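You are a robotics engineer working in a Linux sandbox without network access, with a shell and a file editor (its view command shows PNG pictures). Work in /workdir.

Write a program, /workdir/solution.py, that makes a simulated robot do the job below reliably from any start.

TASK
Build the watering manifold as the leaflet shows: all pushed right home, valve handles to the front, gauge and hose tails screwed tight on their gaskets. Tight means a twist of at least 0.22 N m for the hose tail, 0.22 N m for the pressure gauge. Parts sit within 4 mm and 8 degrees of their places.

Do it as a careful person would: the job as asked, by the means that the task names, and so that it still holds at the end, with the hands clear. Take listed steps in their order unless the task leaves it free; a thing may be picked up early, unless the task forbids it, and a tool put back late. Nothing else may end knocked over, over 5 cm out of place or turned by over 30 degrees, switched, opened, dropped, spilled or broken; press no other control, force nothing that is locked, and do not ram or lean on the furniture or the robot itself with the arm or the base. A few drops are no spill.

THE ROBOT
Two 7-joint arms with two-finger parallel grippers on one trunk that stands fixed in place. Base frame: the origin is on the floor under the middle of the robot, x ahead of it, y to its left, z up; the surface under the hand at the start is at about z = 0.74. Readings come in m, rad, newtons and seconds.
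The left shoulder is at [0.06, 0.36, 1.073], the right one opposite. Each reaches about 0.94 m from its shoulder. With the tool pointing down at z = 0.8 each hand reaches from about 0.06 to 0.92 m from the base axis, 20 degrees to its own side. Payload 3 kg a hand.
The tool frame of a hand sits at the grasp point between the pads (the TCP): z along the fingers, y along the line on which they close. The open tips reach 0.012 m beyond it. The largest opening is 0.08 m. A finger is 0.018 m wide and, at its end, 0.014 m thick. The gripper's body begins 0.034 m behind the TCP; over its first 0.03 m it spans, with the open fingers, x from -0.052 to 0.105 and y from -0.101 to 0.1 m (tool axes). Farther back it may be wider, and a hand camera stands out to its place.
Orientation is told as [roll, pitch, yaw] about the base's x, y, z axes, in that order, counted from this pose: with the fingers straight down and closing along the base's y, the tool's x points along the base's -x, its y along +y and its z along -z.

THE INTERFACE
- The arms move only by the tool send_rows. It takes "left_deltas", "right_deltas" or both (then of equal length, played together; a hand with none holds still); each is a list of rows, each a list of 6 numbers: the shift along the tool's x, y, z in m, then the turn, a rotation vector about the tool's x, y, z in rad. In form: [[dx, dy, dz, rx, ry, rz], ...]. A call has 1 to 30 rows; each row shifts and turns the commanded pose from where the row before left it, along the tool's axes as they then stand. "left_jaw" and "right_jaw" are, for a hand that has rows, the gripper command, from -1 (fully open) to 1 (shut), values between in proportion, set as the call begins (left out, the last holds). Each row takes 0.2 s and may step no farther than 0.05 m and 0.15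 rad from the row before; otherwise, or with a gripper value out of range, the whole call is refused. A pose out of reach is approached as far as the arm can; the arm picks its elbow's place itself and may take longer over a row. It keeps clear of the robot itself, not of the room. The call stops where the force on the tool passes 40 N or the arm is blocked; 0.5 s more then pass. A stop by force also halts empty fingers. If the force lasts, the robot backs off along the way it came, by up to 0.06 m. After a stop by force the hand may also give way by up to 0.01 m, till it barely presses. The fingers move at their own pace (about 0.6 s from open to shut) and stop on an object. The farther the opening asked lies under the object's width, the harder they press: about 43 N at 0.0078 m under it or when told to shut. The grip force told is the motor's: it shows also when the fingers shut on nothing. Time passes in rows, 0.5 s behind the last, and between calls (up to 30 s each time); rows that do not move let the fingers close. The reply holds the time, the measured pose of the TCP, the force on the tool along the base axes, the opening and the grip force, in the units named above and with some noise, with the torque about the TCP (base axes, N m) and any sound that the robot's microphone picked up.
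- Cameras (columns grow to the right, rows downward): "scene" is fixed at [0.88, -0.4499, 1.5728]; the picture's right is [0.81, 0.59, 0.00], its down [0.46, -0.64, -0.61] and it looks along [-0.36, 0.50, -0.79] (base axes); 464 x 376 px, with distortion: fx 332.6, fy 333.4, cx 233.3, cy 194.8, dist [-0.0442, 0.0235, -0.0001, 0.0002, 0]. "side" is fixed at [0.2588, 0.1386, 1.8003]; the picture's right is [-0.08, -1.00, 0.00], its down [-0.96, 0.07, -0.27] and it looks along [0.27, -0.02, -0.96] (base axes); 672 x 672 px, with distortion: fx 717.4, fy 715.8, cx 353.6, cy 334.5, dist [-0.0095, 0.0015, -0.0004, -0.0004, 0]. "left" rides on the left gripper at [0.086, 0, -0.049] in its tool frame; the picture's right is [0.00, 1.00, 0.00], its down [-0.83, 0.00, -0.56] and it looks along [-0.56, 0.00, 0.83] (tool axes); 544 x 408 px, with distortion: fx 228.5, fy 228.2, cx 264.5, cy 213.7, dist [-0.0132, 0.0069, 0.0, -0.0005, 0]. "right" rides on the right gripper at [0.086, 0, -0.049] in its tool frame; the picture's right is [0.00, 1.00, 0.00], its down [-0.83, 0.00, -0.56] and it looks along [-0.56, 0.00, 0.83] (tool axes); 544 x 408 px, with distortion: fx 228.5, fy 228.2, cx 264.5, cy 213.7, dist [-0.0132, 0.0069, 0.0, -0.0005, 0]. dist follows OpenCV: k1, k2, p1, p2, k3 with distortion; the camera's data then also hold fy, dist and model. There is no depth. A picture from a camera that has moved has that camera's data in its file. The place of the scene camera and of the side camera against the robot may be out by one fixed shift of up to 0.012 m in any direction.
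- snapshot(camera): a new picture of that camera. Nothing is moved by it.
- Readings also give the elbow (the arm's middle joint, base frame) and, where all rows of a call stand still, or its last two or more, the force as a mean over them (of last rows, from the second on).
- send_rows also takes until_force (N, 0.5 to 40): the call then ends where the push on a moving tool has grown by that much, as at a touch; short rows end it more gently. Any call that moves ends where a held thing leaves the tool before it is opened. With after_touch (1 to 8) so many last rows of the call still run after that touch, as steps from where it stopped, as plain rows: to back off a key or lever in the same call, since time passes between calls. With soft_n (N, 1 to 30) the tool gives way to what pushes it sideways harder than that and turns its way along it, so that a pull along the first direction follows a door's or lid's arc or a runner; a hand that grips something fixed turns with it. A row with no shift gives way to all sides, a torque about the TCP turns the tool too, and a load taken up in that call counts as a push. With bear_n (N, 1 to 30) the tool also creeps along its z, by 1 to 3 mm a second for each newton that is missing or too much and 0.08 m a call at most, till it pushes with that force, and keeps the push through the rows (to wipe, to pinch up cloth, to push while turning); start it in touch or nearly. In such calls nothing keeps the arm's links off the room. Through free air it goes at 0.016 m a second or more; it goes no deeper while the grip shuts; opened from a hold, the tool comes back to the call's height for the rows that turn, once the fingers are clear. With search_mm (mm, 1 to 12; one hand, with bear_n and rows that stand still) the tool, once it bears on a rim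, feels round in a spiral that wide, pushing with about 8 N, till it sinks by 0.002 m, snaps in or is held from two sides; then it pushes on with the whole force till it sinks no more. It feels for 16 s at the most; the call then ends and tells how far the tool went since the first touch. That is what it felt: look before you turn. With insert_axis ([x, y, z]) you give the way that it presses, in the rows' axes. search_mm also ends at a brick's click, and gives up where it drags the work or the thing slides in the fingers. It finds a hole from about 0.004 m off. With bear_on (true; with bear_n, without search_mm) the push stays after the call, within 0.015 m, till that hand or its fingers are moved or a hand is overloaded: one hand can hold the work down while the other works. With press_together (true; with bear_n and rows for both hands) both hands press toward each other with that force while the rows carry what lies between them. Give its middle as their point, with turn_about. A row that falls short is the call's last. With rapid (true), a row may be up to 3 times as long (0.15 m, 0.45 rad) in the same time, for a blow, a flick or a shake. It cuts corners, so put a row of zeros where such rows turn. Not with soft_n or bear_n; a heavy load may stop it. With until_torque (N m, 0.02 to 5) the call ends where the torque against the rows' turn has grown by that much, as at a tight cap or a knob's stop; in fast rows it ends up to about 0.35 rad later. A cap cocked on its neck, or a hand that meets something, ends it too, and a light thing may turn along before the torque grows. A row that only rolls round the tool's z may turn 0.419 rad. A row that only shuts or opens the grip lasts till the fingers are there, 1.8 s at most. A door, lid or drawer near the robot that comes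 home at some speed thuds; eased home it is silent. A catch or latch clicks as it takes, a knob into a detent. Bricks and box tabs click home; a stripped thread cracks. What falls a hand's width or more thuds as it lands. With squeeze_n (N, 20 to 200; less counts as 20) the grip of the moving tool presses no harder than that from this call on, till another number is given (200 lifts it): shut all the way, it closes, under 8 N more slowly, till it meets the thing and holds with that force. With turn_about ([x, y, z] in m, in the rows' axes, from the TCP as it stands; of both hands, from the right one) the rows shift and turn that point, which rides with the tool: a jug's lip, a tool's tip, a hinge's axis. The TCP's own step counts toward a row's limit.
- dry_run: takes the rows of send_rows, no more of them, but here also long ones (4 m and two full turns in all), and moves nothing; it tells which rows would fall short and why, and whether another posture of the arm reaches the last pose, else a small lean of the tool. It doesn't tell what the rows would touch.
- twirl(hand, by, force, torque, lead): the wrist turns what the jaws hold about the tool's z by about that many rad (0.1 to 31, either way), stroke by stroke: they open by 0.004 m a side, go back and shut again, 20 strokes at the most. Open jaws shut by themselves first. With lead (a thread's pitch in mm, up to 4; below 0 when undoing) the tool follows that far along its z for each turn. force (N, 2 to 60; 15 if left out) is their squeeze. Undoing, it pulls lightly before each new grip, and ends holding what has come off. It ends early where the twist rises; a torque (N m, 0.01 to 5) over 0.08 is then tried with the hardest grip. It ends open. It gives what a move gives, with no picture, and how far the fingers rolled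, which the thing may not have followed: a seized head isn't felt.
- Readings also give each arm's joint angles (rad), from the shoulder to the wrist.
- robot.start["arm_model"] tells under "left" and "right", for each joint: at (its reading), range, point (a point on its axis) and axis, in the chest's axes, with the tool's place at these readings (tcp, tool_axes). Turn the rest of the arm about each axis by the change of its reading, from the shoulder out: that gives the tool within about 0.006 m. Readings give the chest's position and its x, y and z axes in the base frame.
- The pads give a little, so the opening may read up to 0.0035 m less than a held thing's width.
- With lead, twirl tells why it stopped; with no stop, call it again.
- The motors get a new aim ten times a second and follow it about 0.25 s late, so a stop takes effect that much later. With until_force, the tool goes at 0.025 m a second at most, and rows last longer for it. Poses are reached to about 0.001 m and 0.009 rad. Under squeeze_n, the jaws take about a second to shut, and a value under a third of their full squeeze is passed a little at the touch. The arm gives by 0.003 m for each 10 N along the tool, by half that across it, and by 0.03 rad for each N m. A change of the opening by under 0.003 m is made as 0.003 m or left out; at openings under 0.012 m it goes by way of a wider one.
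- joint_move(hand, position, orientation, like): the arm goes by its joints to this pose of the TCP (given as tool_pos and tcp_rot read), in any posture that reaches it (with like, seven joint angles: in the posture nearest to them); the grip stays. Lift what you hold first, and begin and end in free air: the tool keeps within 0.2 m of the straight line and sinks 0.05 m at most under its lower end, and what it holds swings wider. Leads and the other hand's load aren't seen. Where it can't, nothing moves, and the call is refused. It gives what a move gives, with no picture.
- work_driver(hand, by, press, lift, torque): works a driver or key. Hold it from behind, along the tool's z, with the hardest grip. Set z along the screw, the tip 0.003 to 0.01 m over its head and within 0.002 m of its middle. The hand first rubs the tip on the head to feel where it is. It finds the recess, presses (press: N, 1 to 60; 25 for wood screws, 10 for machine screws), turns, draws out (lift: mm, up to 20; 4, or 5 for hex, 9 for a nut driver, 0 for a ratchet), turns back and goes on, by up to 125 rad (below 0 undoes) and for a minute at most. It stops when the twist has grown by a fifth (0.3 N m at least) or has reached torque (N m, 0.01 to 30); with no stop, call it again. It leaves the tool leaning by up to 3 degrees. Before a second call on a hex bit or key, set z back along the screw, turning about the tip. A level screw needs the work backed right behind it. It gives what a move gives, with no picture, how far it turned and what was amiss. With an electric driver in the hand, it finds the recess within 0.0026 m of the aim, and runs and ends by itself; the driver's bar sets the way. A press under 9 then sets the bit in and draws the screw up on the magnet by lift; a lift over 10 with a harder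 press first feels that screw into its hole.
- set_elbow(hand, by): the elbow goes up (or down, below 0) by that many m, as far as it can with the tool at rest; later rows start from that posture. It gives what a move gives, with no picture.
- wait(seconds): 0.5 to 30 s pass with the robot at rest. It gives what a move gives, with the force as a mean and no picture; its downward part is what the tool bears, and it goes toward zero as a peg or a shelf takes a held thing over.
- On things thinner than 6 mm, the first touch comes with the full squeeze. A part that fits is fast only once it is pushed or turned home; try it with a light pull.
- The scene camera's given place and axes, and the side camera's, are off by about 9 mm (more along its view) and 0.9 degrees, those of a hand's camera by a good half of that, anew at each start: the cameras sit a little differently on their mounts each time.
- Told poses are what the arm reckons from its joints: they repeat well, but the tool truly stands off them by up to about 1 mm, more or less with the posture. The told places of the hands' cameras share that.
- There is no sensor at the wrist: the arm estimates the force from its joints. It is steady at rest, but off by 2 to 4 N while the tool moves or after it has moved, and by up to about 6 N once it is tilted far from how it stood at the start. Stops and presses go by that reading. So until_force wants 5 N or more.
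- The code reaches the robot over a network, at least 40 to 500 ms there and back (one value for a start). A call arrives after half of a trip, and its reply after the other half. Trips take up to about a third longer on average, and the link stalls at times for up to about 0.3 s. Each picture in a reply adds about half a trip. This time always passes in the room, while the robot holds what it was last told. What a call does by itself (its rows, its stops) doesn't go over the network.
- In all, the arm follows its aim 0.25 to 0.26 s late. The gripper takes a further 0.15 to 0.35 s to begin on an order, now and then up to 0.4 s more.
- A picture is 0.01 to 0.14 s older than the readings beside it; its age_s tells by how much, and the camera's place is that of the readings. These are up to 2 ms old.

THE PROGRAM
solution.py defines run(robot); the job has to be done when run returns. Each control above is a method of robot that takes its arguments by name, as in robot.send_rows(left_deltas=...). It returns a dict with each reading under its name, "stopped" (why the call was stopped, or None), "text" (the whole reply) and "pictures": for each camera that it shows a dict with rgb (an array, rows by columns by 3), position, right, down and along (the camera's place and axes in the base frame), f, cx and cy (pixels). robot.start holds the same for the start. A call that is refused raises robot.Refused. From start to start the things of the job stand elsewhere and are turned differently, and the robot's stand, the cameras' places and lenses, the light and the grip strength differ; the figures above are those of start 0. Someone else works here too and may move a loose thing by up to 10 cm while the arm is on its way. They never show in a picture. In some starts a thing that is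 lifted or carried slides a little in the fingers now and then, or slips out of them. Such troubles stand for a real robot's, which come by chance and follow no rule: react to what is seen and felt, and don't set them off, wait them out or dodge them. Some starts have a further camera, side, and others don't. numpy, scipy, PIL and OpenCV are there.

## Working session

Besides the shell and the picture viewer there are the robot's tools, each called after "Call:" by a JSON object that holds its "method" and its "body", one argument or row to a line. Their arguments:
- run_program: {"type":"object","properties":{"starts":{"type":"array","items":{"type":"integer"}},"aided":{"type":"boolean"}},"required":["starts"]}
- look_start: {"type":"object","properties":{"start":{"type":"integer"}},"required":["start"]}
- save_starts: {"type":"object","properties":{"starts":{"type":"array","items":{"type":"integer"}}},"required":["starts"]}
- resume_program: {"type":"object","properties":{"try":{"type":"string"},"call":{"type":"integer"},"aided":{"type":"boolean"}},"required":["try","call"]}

Start 0 reads:
t: 0.0
left_tool_pos: [0.5065, 0.404, 1.0822]
left_tcp_rot: [0.0, 0.0, 0.0]
left_wrist_force: [0.0, 0.0, 0.0]
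left_torque: [0.0, 0.0, 0.0]
left_width: 0.08
left_grip_force: 0.0
left_joint angles: [-0.077, -0.305, -0.019, 2.372, -0.007, 1.075, -0.093]
left_elbow: [0.043, 0.3599, 1.399]
right_tool_pos: [0.4092, -0.0397, 1.0459]
right_tcp_rot: [0.0, -0.002, 0.001]
right_wrist_force: [0.0, 0.0, 0.0]
right_torque: [0.0, 0.0, 0.0]
right_width: 0.08
right_grip_force: 0.1
right_joint angles: [0.639, -0.192, 0.101, 2.354, 0.021, 0.977, 0.724]
right_elbow: [0.071, -0.3409, 1.399]
chest position: [0.0003, 0.0, 1.0729]
chest axes: [[1.0, 0.0, 0.0], [0.0, 1.0, 0.0], [0.0, 0.0, 1.0]]
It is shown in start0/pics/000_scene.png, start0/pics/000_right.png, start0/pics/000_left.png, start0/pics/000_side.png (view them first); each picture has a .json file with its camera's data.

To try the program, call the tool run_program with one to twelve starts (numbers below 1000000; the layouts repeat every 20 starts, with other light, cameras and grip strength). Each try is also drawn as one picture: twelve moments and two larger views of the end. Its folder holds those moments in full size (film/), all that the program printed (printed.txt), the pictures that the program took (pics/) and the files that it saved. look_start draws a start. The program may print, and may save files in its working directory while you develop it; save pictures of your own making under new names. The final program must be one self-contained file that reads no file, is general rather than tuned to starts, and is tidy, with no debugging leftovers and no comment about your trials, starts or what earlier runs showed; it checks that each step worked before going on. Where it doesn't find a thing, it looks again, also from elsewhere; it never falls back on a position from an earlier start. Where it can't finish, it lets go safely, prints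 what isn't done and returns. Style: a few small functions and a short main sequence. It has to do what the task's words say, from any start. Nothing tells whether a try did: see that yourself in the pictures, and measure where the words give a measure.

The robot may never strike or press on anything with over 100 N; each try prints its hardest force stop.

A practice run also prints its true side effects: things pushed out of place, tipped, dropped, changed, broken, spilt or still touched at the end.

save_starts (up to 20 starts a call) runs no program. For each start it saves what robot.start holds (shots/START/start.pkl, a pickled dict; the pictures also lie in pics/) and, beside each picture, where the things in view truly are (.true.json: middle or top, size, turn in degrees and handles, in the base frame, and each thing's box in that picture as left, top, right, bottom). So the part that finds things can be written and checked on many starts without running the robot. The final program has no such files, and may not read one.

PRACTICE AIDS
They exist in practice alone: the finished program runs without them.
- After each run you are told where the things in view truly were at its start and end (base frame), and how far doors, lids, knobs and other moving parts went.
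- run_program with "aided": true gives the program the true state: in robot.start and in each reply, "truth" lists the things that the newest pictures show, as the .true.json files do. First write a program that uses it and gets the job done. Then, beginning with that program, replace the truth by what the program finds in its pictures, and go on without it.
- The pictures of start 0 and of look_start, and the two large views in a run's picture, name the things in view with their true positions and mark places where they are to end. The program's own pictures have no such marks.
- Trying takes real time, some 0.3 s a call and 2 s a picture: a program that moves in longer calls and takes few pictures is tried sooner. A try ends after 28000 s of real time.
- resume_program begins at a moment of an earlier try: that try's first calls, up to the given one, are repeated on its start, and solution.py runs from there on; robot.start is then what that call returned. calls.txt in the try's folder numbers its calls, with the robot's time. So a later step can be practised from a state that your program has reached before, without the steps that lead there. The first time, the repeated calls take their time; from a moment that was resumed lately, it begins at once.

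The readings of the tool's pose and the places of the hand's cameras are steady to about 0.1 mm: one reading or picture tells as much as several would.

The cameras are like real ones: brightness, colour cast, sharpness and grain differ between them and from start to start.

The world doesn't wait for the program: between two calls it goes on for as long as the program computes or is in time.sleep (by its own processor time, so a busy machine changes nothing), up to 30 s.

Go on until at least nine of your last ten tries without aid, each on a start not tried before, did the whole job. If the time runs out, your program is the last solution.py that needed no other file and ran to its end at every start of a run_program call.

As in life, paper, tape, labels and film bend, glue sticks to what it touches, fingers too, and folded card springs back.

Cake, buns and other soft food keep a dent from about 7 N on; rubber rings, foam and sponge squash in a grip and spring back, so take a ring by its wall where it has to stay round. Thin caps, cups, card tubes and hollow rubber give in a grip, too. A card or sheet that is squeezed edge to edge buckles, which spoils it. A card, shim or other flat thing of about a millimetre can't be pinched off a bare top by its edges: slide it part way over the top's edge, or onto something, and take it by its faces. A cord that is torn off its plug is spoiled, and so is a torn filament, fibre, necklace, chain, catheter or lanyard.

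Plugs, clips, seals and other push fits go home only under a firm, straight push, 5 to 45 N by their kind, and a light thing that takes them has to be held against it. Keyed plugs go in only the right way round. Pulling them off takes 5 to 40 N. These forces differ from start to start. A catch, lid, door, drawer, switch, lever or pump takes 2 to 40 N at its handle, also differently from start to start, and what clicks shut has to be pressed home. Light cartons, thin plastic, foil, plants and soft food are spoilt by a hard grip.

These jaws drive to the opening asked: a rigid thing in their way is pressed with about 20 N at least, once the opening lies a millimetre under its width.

```bash
cd /workdir; ls -laR . | head -50; nproc; free -g; python3 -c "import cv2, scipy, numpy; print(cv2.__version__, scipy.__version__, numpy.__version__)"
```

```text
.:
total 16
drwxr-xr-x  4 agent agent 4096 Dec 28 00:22 .
drwxr-xr-x 22 root  root  4096 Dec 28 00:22 ..
drwxr-xr-x  2 agent agent 4096 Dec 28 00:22 pics
drwxr-xr-x  3 agent agent 4096 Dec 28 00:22 start0

./pics:
total 8
drwxr-xr-x 2 agent agent 4096 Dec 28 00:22 .
drwxr-xr-x 4 agent agent 4096 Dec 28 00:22 ..

./start0:
total 12
drwxr-xr-x 3 agent agent 4096 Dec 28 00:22 .
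drwxr-xr-x 4 agent agent 4096 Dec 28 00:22 ..
drwxr-xr-x 2 agent agent 4096 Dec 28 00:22 pics

./start0/pics:
total 1564
drwxr-xr-x 2 agent agent   4096 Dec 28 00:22 .
drwxr-xr-x 3 agent agent   4096 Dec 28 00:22 ..
-rw-r--r-- 1 agent agent    266 Jan  1  1970 000_left.json
-rw-r--r-- 1 agent agent 274609 Jan  1  1970 000_left.png
-rw-r--r-- 1 agent agent    273 Jan  1  1970 000_right.json
-rw-r--r-- 1 agent agent 352836 Jan  1  1970 000_right.png
-rw-r--r-- 1 agent agent    275 Jan  1  1970 000_scene.json
-rw-r--r-- 1 agent agent 311738 Jan  1  1970 000_scene.png
-rw-r--r-- 1 agent agent    276 Jan  1  1970 000_side.json
-rw-r--r-- 1 agent agent 622735 Jan  1  1970 000_side.png
2
               total        used        free      shared  buff/cache   available
Mem:               3           0           3           0           0           3
Swap:              0           0           0
4.12.0 1.16.1 2.3.5
```

View /workdir/start0/pics/000_scene.png

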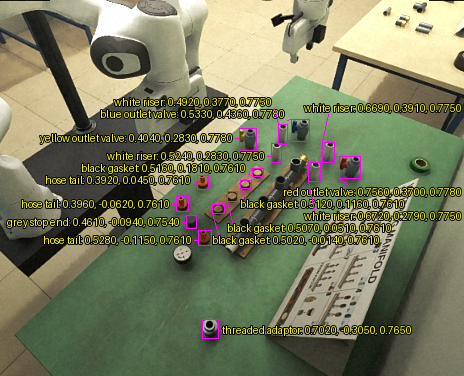

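View /workdir/start0/pics/000_right.png

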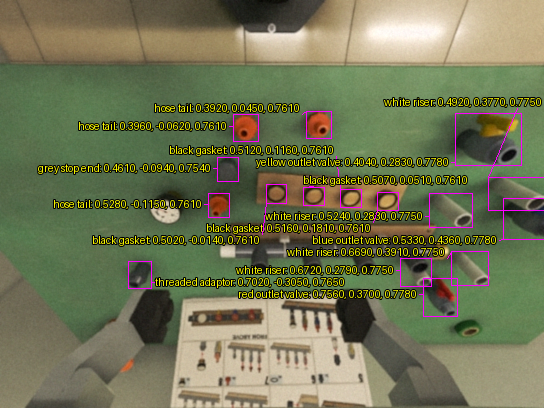

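View /workdir/start0/pics/000_left.png

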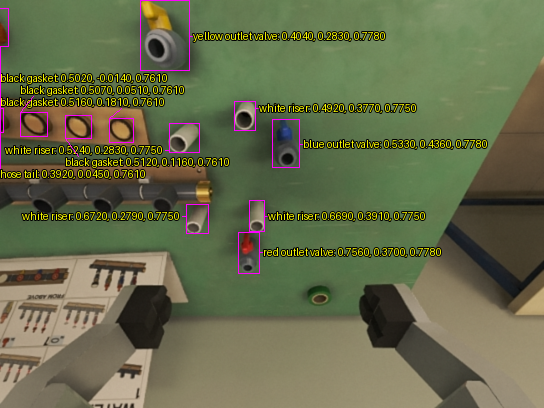

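View /workdir/start0/pics/000_side.png

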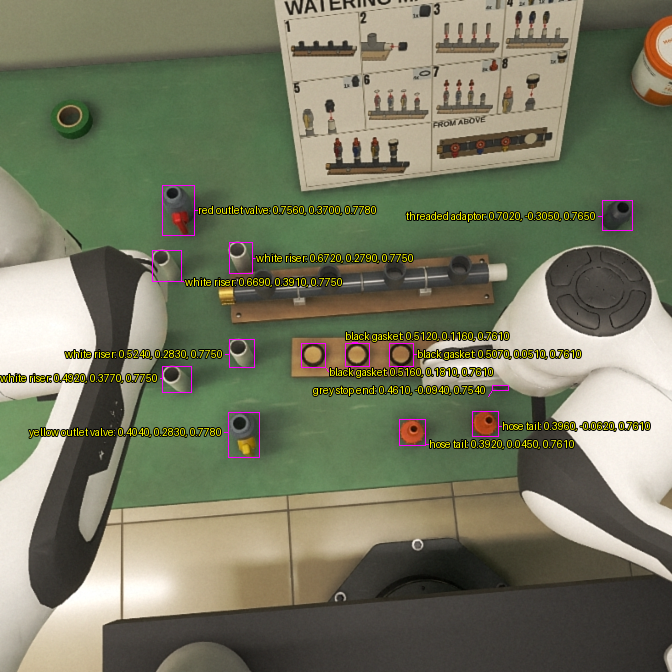

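Call:
{"method": "save_starts", "body": {
  "starts": [0,1,2,3,4,5,6,7,8,9,10,11,12,13,14,15,16,17,18,19]
}}

```text
shots/0: start.pkl, pics/000_scene.true.json, pics/000_right.true.json, pics/000_left.true.json, pics/000_side.true.json
shots/1: start.pkl, pics/000_scene.true.json, pics/000_right.true.json, pics/000_left.true.json, pics/000_side.true.json
shots/2: start.pkl, pics/000_scene.true.json, pics/000_right.true.json, pics/000_left.true.json, pics/000_side.true.json
shots/3: start.pkl, pics/000_scene.true.json, pics/000_right.true.json, pics/000_left.true.json, pics/000_side.true.json
shots/4: start.pkl, pics/000_scene.true.json, pics/000_right.true.json, pics/000_left.true.json, pics/000_side.true.json
shots/5: start.pkl, pics/000_scene.true.json, pics/000_right.true.json, pics/000_left.true.json, pics/000_side.true.json
shots/6: start.pkl, pics/000_scene.true.json, pics/000_right.true.json, pics/000_left.true.json, pics/000_side.true.json
shots/7: start.pkl, pics/000_scene.true.json, pics/000_right.true.json, pics/000_left.true.json, pics/000_side.true.json
shots/8: start.pkl, pics/000_scene.true.json, pics/000_right.true.json, pics/000_left.true.json, pics/000_side.true.json
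shots/9: start.pkl, pics/000_scene.true.json, pics/000_right.true.json, pics/000_left.true.json, pics/000_side.true.json
shots/10: start.pkl, pics/000_scene.true.json, pics/000_right.true.json, pics/000_left.true.json, pics/000_side.true.json
shots/11: start.pkl, pics/000_scene.true.json, pics/000_right.true.json, pics/000_left.true.json, pics/000_side.true.json
shots/12: start.pkl, pics/000_scene.true.json, pics/000_right.true.json, pics/000_left.true.json, pics/000_side.true.json
shots/13: start.pkl, pics/000_scene.true.json, pics/000_right.true.json, pics/000_left.true.json, pics/000_side.true.json
shots/14: start.pkl, pics/000_scene.true.json, pics/000_right.true.json, pics/000_left.true.json, pics/000_side.true.json
shots/15: start.pkl, pics/000_scene.true.json, pics/000_right.true.json, pics/000_left.true.json, pics/000_side.true.json
shots/16: start.pkl, pics/000_scene.true.json, pics/000_right.true.json, pics/000_left.true.json, pics/000_side.true.json
shots/17: start.pkl, pics/000_scene.true.json, pics/000_right.true.json, pics/000_left.true.json, pics/000_side.true.json
shots/18: start.pkl, pics/000_scene.true.json, pics/000_right.true.json, pics/000_left.true.json, pics/000_side.true.json
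shots/19: start.pkl, pics/000_scene.true.json, pics/000_right.true.json, pics/000_left.true.json, pics/000_side.true.json
```

```bash
cd /workdir; cat start0/pics/*.json; ls -R shots | head -40; pip list 2>/dev/null
```

```text
{"position": [0.4205, 0.4037, 1.131], "right": [0.0005, 1.0, 0.0], "down": [0.8272, -0.0004, 0.562], "along": [0.562, -0.0003, -0.8272], "f": 228.5, "cx": 264.5, "cy": 213.7, "fy": 228.2, "dist": [-0.0132, 0.0069, 0.0, -0.0005, 0], "model": "radial", "age_s": 0.021}{"position": [0.3223, -0.0394, 1.0947], "right": [-0.0023, 1.0, -0.0009], "down": [0.8261, 0.0023, 0.5635], "along": [0.5635, 0.0005, -0.8261], "f": 228.5, "cx": 264.5, "cy": 213.7, "fy": 228.2, "dist": [-0.0132, 0.0069, 0.0, -0.0005, 0], "model": "radial", "age_s": 0.031}{"position": [0.88, -0.4499, 1.5728], "right": [0.8081, 0.5891, 0.0], "down": [0.4649, -0.6378, -0.6141], "along": [-0.3617, 0.4962, -0.7893], "f": 332.6, "cx": 233.3, "cy": 194.8, "fy": 333.4, "dist": [-0.0442, 0.0235, -0.0001, 0.0002, 0], "model": "radial", "age_s": 0.077}{"position": [0.2588, 0.1386, 1.8003], "right": [-0.0772, -0.997, 0.0], "down": [-0.9593, 0.0742, -0.2725], "along": [0.2717, -0.021, -0.9622], "f": 717.4, "cx": 353.6, "cy": 334.5, "fy": 715.8, "dist": [-0.0095, 0.0015, -0.0004, -0.0004, 0], "model": "radial", "age_s": 0.06}shots:
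0
1
10
11
12
13
14
15
16
17
18
19
2
3
4
5
6
7
8
9

shots/0:
pics
start.pkl

shots/0/pics:
000_left.json
000_left.png
000_left.true.json
000_right.json
000_right.png
000_right.true.json
000_scene.json
000_scene.png
000_scene.true.json
000_side.json
000_side.png
000_side.true.json
```

```bash
cd /workdir; for c in scene side; do cat shots/0/pics/000_$c.true.json; echo; done; python3 -c "
import pickle
s=pickle.load(open('shots/0/start.pkl','rb'))
for k,v in s.items():
    if k=='pictures':
        for c,p in v.items(): print(c,{a:(b.shape if hasattr(b,'shape') else b) for a,b in p.items()})
    else: print(k,v)
"; python3 -m pip list 2>/dev/null; python3 -V; which gcc g++ cc
```

```text
{"time_s": 0.0, "things": [{"name": "white riser", "centre": [0.524, 0.283, 0.775], "size": [0.026, 0.026, 0.07], "yaw": 79.0, "tilt": 0, "foot_top_z": [0.74, 0.81], "box": [271, 143, 281, 162]}, {"name": "red outlet valve", "centre": [0.756, 0.37, 0.778], "size": [0.041, 0.062, 0.076], "yaw": -83.0, "tilt": 0, "foot_top_z": [0.74, 0.816], "box": [339, 156, 360, 178]}, {"name": "black gasket", "centre": [0.516, 0.181, 0.761], "size": [0.034, 0.034, 0.004], "yaw": -94.0, "tilt": 0, "foot_top_z": [0.759, 0.762], "box": [252, 168, 263, 176]}, {"name": "white riser", "centre": [0.669, 0.391, 0.775], "size": [0.026, 0.026, 0.07], "yaw": -35.0, "tilt": 0, "foot_top_z": [0.74, 0.81], "box": [322, 142, 334, 162]}, {"name": "blue outlet valve", "centre": [0.533, 0.436, 0.778], "size": [0.041, 0.062, 0.076], "yaw": -83.0, "tilt": 0, "foot_top_z": [0.74, 0.816], "box": [291, 119, 309, 141]}, {"name": "black gasket", "centre": [0.512, 0.116, 0.761], "size": [0.034, 0.034, 0.004], "yaw": -94.0, "tilt": 0, "foot_top_z": [0.759, 0.762], "box": [240, 180, 251, 188]}, {"name": "white riser", "centre": [0.672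, 0.279, 0.775], "size": [0.026, 0.026, 0.07], "yaw": 74.0, "tilt": 0, "foot_top_z": [0.74, 0.81], "box": [308, 162, 320, 181]}, {"name": "yellow outlet valve", "centre": [0.404, 0.283, 0.778], "size": [0.041, 0.062, 0.076], "yaw": -81.0, "tilt": 0, "foot_top_z": [0.74, 0.816], "box": [239, 128, 256, 150]}, {"name": "black gasket", "centre": [0.507, 0.051, 0.761], "size": [0.034, 0.034, 0.004], "yaw": -94.0, "tilt": 0, "foot_top_z": [0.759, 0.762], "box": [227, 191, 237, 201]}, {"name": "white riser", "centre": [0.492, 0.377, 0.775], "size": [0.026, 0.026, 0.07], "yaw": -22.0, "tilt": 0, "foot_top_z": [0.74, 0.81], "box": [278, 124, 287, 144]}, {"name": "threaded adaptor", "centre": [0.702, -0.305, 0.765], "size": [0.037, 0.037, 0.05], "yaw": -90.0, "tilt": 0, "foot_top_z": [0.74, 0.79], "box": [202, 319, 218, 338]}, {"name": "black gasket", "centre": [0.502, -0.014, 0.761], "size": [0.034, 0.034, 0.004], "yaw": -94.0, "tilt": 0, "foot_top_z": [0.759, 0.762], "box": [212, 204, 224, 213]}, {"name": "grey stop end", "centre": [0.461, -0.094, 0.754], "size": [0.032, 0.032, 0.028], "yaw": 76.0, "tilt": 0, "foot_top_z": [0.74, 0.767], "box": [186, 215, 196, 228]}, {"name": "hose tail", "centre": [0.392, 0.045, 0.761], "size": [0.035, 0.035, 0.043], "yaw": -66.0, "tilt": 0, "foot_top_z": [0.74, 0.783], "box": [197, 175, 208, 189]}, {"name": "hose tail", "centre": [0.528, -0.115, 0.761], "size": [0.035, 0.035, 0.043], "yaw": -66.0, "tilt": 0, "foot_top_z": [0.74, 0.783], "box": [198, 230, 211, 245]}, {"name": "hose tail", "centre": [0.396, -0.062, 0.761], "size": [0.035, 0.035, 0.043], "yaw": -96.0, "tilt": 0, "foot_top_z": [0.74, 0.783], "box": [176, 196, 188, 211]}]}
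{"time_s": 0.0, "things": [{"name": "white riser", "centre": [0.524, 0.283, 0.775], "size": [0.026, 0.026, 0.07], "yaw": 79.0, "tilt": 0, "foot_top_z": [0.74, 0.81], "box": [229, 339, 254, 367]}, {"name": "red outlet valve", "centre": [0.756, 0.37, 0.778], "size": [0.041, 0.062, 0.076], "yaw": -83.0, "tilt": 0, "foot_top_z": [0.74, 0.816], "box": [162, 185, 194, 235]}, {"name": "black gasket", "centre": [0.516, 0.181, 0.761], "size": [0.034, 0.034, 0.004], "yaw": -94.0, "tilt": 0, "foot_top_z": [0.759, 0.762], "box": [301, 343, 325, 367]}, {"name": "white riser", "centre": [0.669, 0.391, 0.775], "size": [0.026, 0.026, 0.07], "yaw": -35.0, "tilt": 0, "foot_top_z": [0.74, 0.81], "box": [152, 250, 181, 281]}, {"name": "blue outlet valve", "centre": [0.533, 0.436, 0.778], "size": [0.041, 0.062, 0.076], "yaw": -83.0, "tilt": 0, "foot_top_z": [0.74, 0.816]}, {"name": "black gasket", "centre": [0.512, 0.116, 0.761], "size": [0.034, 0.034, 0.004], "yaw": -94.0, "tilt": 0, "foot_top_z": [0.759, 0.762], "box": [345, 343, 369, 366]}, {"name": "white riser", "centre": [0.672, 0.279, 0.775], "size": [0.026, 0.026, 0.07], "yaw": 74.0, "tilt": 0, "foot_top_z": [0.74, 0.81], "box": [229, 242, 252, 273]}, {"name": "yellow outlet valve", "centre": [0.404, 0.283, 0.778], "size": [0.041, 0.062, 0.076], "yaw": -81.0, "tilt": 0, "foot_top_z": [0.74, 0.816], "box": [228, 412, 259, 457]}, {"name": "black gasket", "centre": [0.507, 0.051, 0.761], "size": [0.034, 0.034, 0.004], "yaw": -94.0, "tilt": 0, "foot_top_z": [0.759, 0.762], "box": [389, 343, 413, 366]}, {"name": "white riser", "centre": [0.492, 0.377, 0.775], "size": [0.026, 0.026, 0.07], "yaw": -22.0, "tilt": 0, "foot_top_z": [0.74, 0.81], "box": [162, 366, 191, 392]}, {"name": "threaded adaptor", "centre": [0.702, -0.305, 0.765], "size":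 [0.037, 0.037, 0.05], "yaw": -90.0, "tilt": 0, "foot_top_z": [0.74, 0.79], "box": [602, 200, 632, 230]}, {"name": "black gasket", "centre": [0.502, -0.014, 0.761], "size": [0.034, 0.034, 0.004], "yaw": -94.0, "tilt": 0, "foot_top_z": [0.759, 0.762]}, {"name": "grey stop end", "centre": [0.461, -0.094, 0.754], "size": [0.032, 0.032, 0.028], "yaw": 76.0, "tilt": 0, "foot_top_z": [0.74, 0.767], "box": [492, 385, 508, 390]}, {"name": "hose tail", "centre": [0.392, 0.045, 0.761], "size": [0.035, 0.035, 0.043], "yaw": -66.0, "tilt": 0, "foot_top_z": [0.74, 0.783], "box": [399, 419, 425, 445]}, {"name": "hose tail", "centre": [0.528, -0.115, 0.761], "size": [0.035, 0.035, 0.043], "yaw": -66.0, "tilt": 0, "foot_top_z": [0.74, 0.783]}, {"name": "hose tail", "centre": [0.396, -0.062, 0.761], "size": [0.035, 0.035, 0.043], "yaw": -96.0, "tilt": 0, "foot_top_z": [0.74, 0.783], "box": [472, 411, 498, 436]}]}
stopped None
text t: 0.0
left_tool_pos: [0.5065, 0.404, 1.0822]
left_tcp_rot: [0.0, 0.0, 0.0]
left_wrist_force: [0.0, 0.0, 0.0]
left_torque: [0.0, 0.0, 0.0]
left_width: 0.08
left_grip_force: 0.0
left_joint angles: [-0.077, -0.305, -0.019, 2.372, -0.007, 1.075, -0.093]
left_elbow: [0.043, 0.3599, 1.399]
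right_tool_pos: [0.4092, -0.0397, 1.0459]
right_tcp_rot: [0.0, -0.002, 0.001]
right_wrist_force: [0.0, 0.0, 0.0]
right_torque: [0.0, 0.0, 0.0]
right_width: 0.08
right_grip_force: 0.1
right_joint angles: [0.639, -0.192, 0.101, 2.354, 0.021, 0.977, 0.724]
right_elbow: [0.071, -0.3409, 1.399]
chest position: [0.0003, 0.0, 1.0729]
chest axes: [[1.0, 0.0, 0.0], [0.0, 1.0, 0.0], [0.0, 0.0, 1.0]]
t 0.0
left_tool_pos [0.5065, 0.404, 1.0822]
left_tcp_rot [0.0, 0.0, 0.0]
left_wrist_force [0.0, 0.0, 0.0]
left_torque [0.0, 0.0, 0.0]
left_width 0.08
left_grip_force 0.0
left_joint angles [-0.077, -0.305, -0.019, 2.372, -0.007, 1.075, -0.093]
left_elbow [0.043, 0.3599, 1.399]
right_tool_pos [0.4092, -0.0397, 1.0459]
right_tcp_rot [0.0, -0.002, 0.001]
right_wrist_force [0.0, 0.0, 0.0]
right_torque [0.0, 0.0, 0.0]
right_width 0.08
right_grip_force 0.1
right_joint angles [0.639, -0.192, 0.101, 2.354, 0.021, 0.977, 0.724]
right_elbow [0.071, -0.3409, 1.399]
chest position [0.0003, 0.0, 1.0729]
chest axes [[1.0, 0.0, 0.0], [0.0, 1.0, 0.0], [0.0, 0.0, 1.0]]
scene {'position': (3,), 'right': (3,), 'down': (3,), 'along': (3,), 'f': 332.6, 'cx': 233.3, 'cy': 194.8, 'fy': 333.4, 'dist': (5,), 'model': 'radial', 'age_s': 0.077, 'rgb': (376, 464, 3)}
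right {'position': (3,), 'right': (3,), 'down': (3,), 'along': (3,), 'f': 228.5, 'cx': 264.5, 'cy': 213.7, 'fy': 228.2, 'dist': (5,), 'model': 'radial', 'age_s': 0.031, 'rgb': (408, 544, 3)}
left {'position': (3,), 'right': (3,), 'down': (3,), 'along': (3,), 'f': 228.5, 'cx': 264.5, 'cy': 213.7, 'fy': 228.2, 'dist': (5,), 'model': 'radial', 'age_s': 0.021, 'rgb': (408, 544, 3)}
side {'position': (3,), 'right': (3,), 'down': (3,), 'along': (3,), 'f': 717.4, 'cx': 353.6, 'cy': 334.5, 'fy': 715.8, 'dist': (5,), 'model': 'radial', 'age_s': 0.06, 'rgb': (672, 672, 3)}
arm_model {'left': {'at': [-0.07749, -0.30613, -0.01937, 2.3726, -0.00698, 1.0746, -0.0925], 'range': [[-2.86234, 2.86234], [-1.72788, 1.72788], [-2.86234, 2.86234], [0.10472, 3.03687], [-2.86234, 2.86234], [-0.57596, 3.12414], [-3.64774, 2.07694]], 'point': [[0.06, 0.36, 0.0], [0.06, 0.36, 0.0], [-0.0349, 0.3526, 0.3013], [0.0434, 0.3603, 0.3262], [0.4187, 0.3957, 0.2161], [0.4187, 0.3957, 0.2161], [0.5064, 0.4039, 0.1091]], 'axis': [[0.0, 0.0, -1.0], [-0.0773, 0.997, 0.0], [0.3004, 0.0233, -0.9535], [-0.0957, 0.9954, -0.0058], [-0.8758, -0.0814, 0.4757], [-0.0923, 0.9957, 0.0003], [-0.0005, -0.0004, 1.0]], 'slides': [False, False, False, False, False, False, False], 'tcp': [0.5064, 0.4039, 0.0091], 'tool_axes': [[-1.0, 0.0, -0.0005], [0.0, 1.0, 0.0004], [0.0005, 0.0004, -1.0]]}, 'right': {'at': [0.63914, -0.19216, 0.10071, 2.3541, 0.02094, 0.97756, 0.72379], 'range': [[-2.86234, 2.86234], [-1.72788, 1.72788], [-2.86234, 2.86234], [0.10472, 3.03687], [-2.86234, 2.86234], [-0.57596, 3.12414], [-3.64774, 2.07694]], 'point': [[0.06, -0.36, 0.0], [0.06, -0.36, 0.0], [0.0116, -0.396, 0.3102], [0.0713, -0.3413, 0.3259], [0.343, -0.098, 0.18], [0.343, -0.098, 0.18], [0.409, -0.0396, 0.0731]], 'axis': [[0.0, 0.0, 1.0],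 [-0.5965, 0.8026, 0.0], [-0.1533, -0.1139, 0.9816], [-0.6727, 0.7397, -0.0192], [0.6211, 0.5503, -0.558], [-0.6641, 0.7476, -0.0018], [0.0022, -0.0006, -1.0]], 'slides': [False, False, False, False, False, False, False], 'tcp': [0.4092, -0.0397, -0.0269], 'tool_axes': [[-1.0, -0.0025, -0.0022], [-0.0025, 1.0, -0.0006], [0.0022, -0.0006, -1.0]]}}
Python 3.13.15which: no gcc in (/usr/local/sbin:/usr/local/bin:/usr/sbin:/usr/bin:/sbin:/bin)
which: no g++ in (/usr/local/sbin:/usr/local/bin:/usr/sbin:/usr/bin:/sbin:/bin)
which: no cc in (/usr/local/sbin:/usr/local/bin:/usr/sbin:/usr/bin:/sbin:/bin)
```

```bash
cd /workdir; mkdir -p v; python3 -c "
import cv2
im=cv2.imread('shots/0/pics/000_side.png')
cv2.imwrite('v/a.png',cv2.resize(im[0:200,265:595],None,fx=4,fy=4,interpolation=cv2.INTER_CUBIC))
cv2.imwrite('v/b.png',cv2.resize(im[170:480,140:660],None,fx=2.6,fy=2.6,interpolation=cv2.INTER_CUBIC))
"
```

```text
(no output)
```

View /workdir/v/a.png

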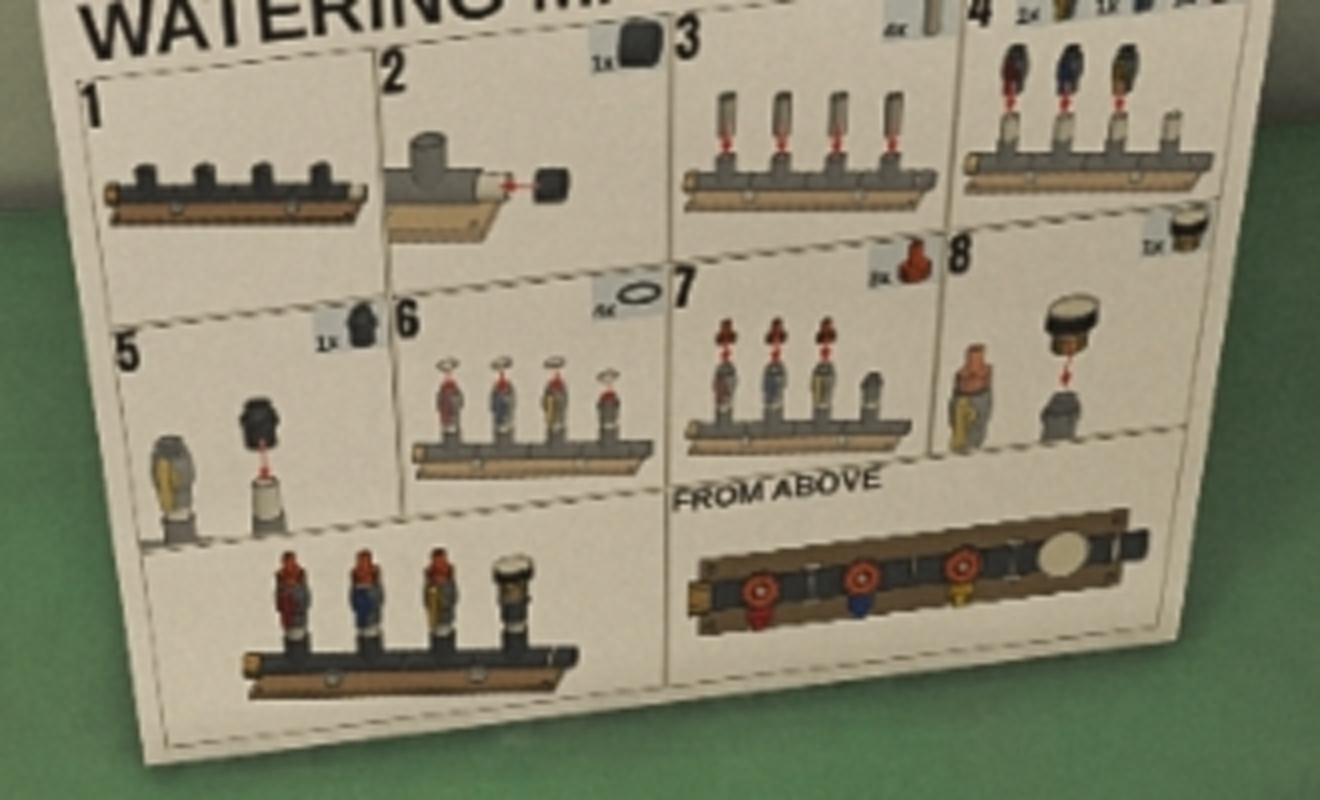

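View /workdir/v/b.png

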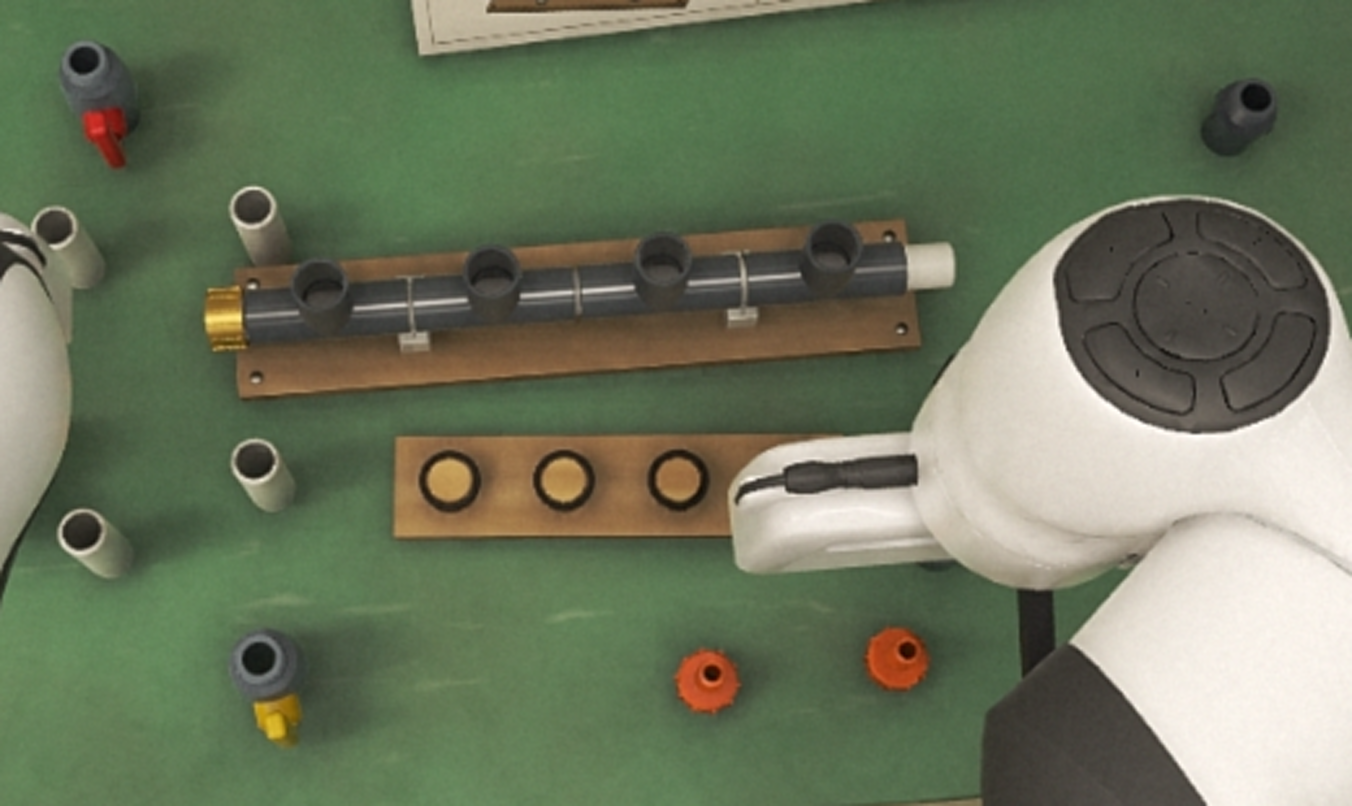

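```bash
cd /workdir; python3 -c "
import cv2, numpy as np, os
for g in range(4):
    ims=[]
    for s in range(g*6,min(20,g*6+6)):
        p=f'shots/{s}/pics/000_side.png'
        im=cv2.imread(p); print(s, im.shape, cv2.imread(f'shots/{s}/pics/000_right.png').shape, cv2.imread(f'shots/{s}/pics/000_scene.png').shape)
        im=cv2.resize(im,(640,640))[:520]
        cv2.putText(im,str(s),(5,30),0,1,(0,0,255),2)
        ims.append(im)
    while len(ims)<6: ims.append(np.zeros_like(ims[0]))
    cv2.imwrite(f'v/g{g}.png',np.vstack([np.hstack(ims[:3]),np.hstack(ims[3:])]))
"
```

```text
0 (672, 672, 3) (408, 544, 3) (376, 464, 3)
1 (672, 672, 3) (408, 544, 3) (376, 464, 3)
2 (672, 672, 3) (408, 544, 3) (376, 464, 3)
3 (672, 672, 3) (408, 544, 3) (376, 464, 3)
4 (672, 672, 3) (408, 544, 3) (376, 464, 3)
5 (672, 672, 3) (408, 544, 3) (376, 464, 3)
6 (672, 672, 3) (408, 544, 3) (376, 464, 3)
7 (672, 672, 3) (408, 544, 3) (376, 464, 3)
8 (672, 672, 3) (408, 544, 3) (376, 464, 3)
9 (672, 672, 3) (408, 544, 3) (376, 464, 3)
10 (672, 672, 3) (408, 544, 3) (376, 464, 3)
11 (672, 672, 3) (408, 544, 3) (376, 464, 3)
12 (672, 672, 3) (408, 544, 3) (376, 464, 3)
13 (672, 672, 3) (408, 544, 3) (376, 464, 3)
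14 (672, 672, 3) (408, 544, 3) (376, 464, 3)
15 (672, 672, 3) (408, 544, 3) (376, 464, 3)
16 (672, 672, 3) (408, 544, 3) (376, 464, 3)
17 (672, 672, 3) (408, 544, 3) (376, 464, 3)
18 (672, 672, 3) (408, 544, 3) (376, 464, 3)
19 (672, 672, 3) (408, 544, 3) (376, 464, 3)
```

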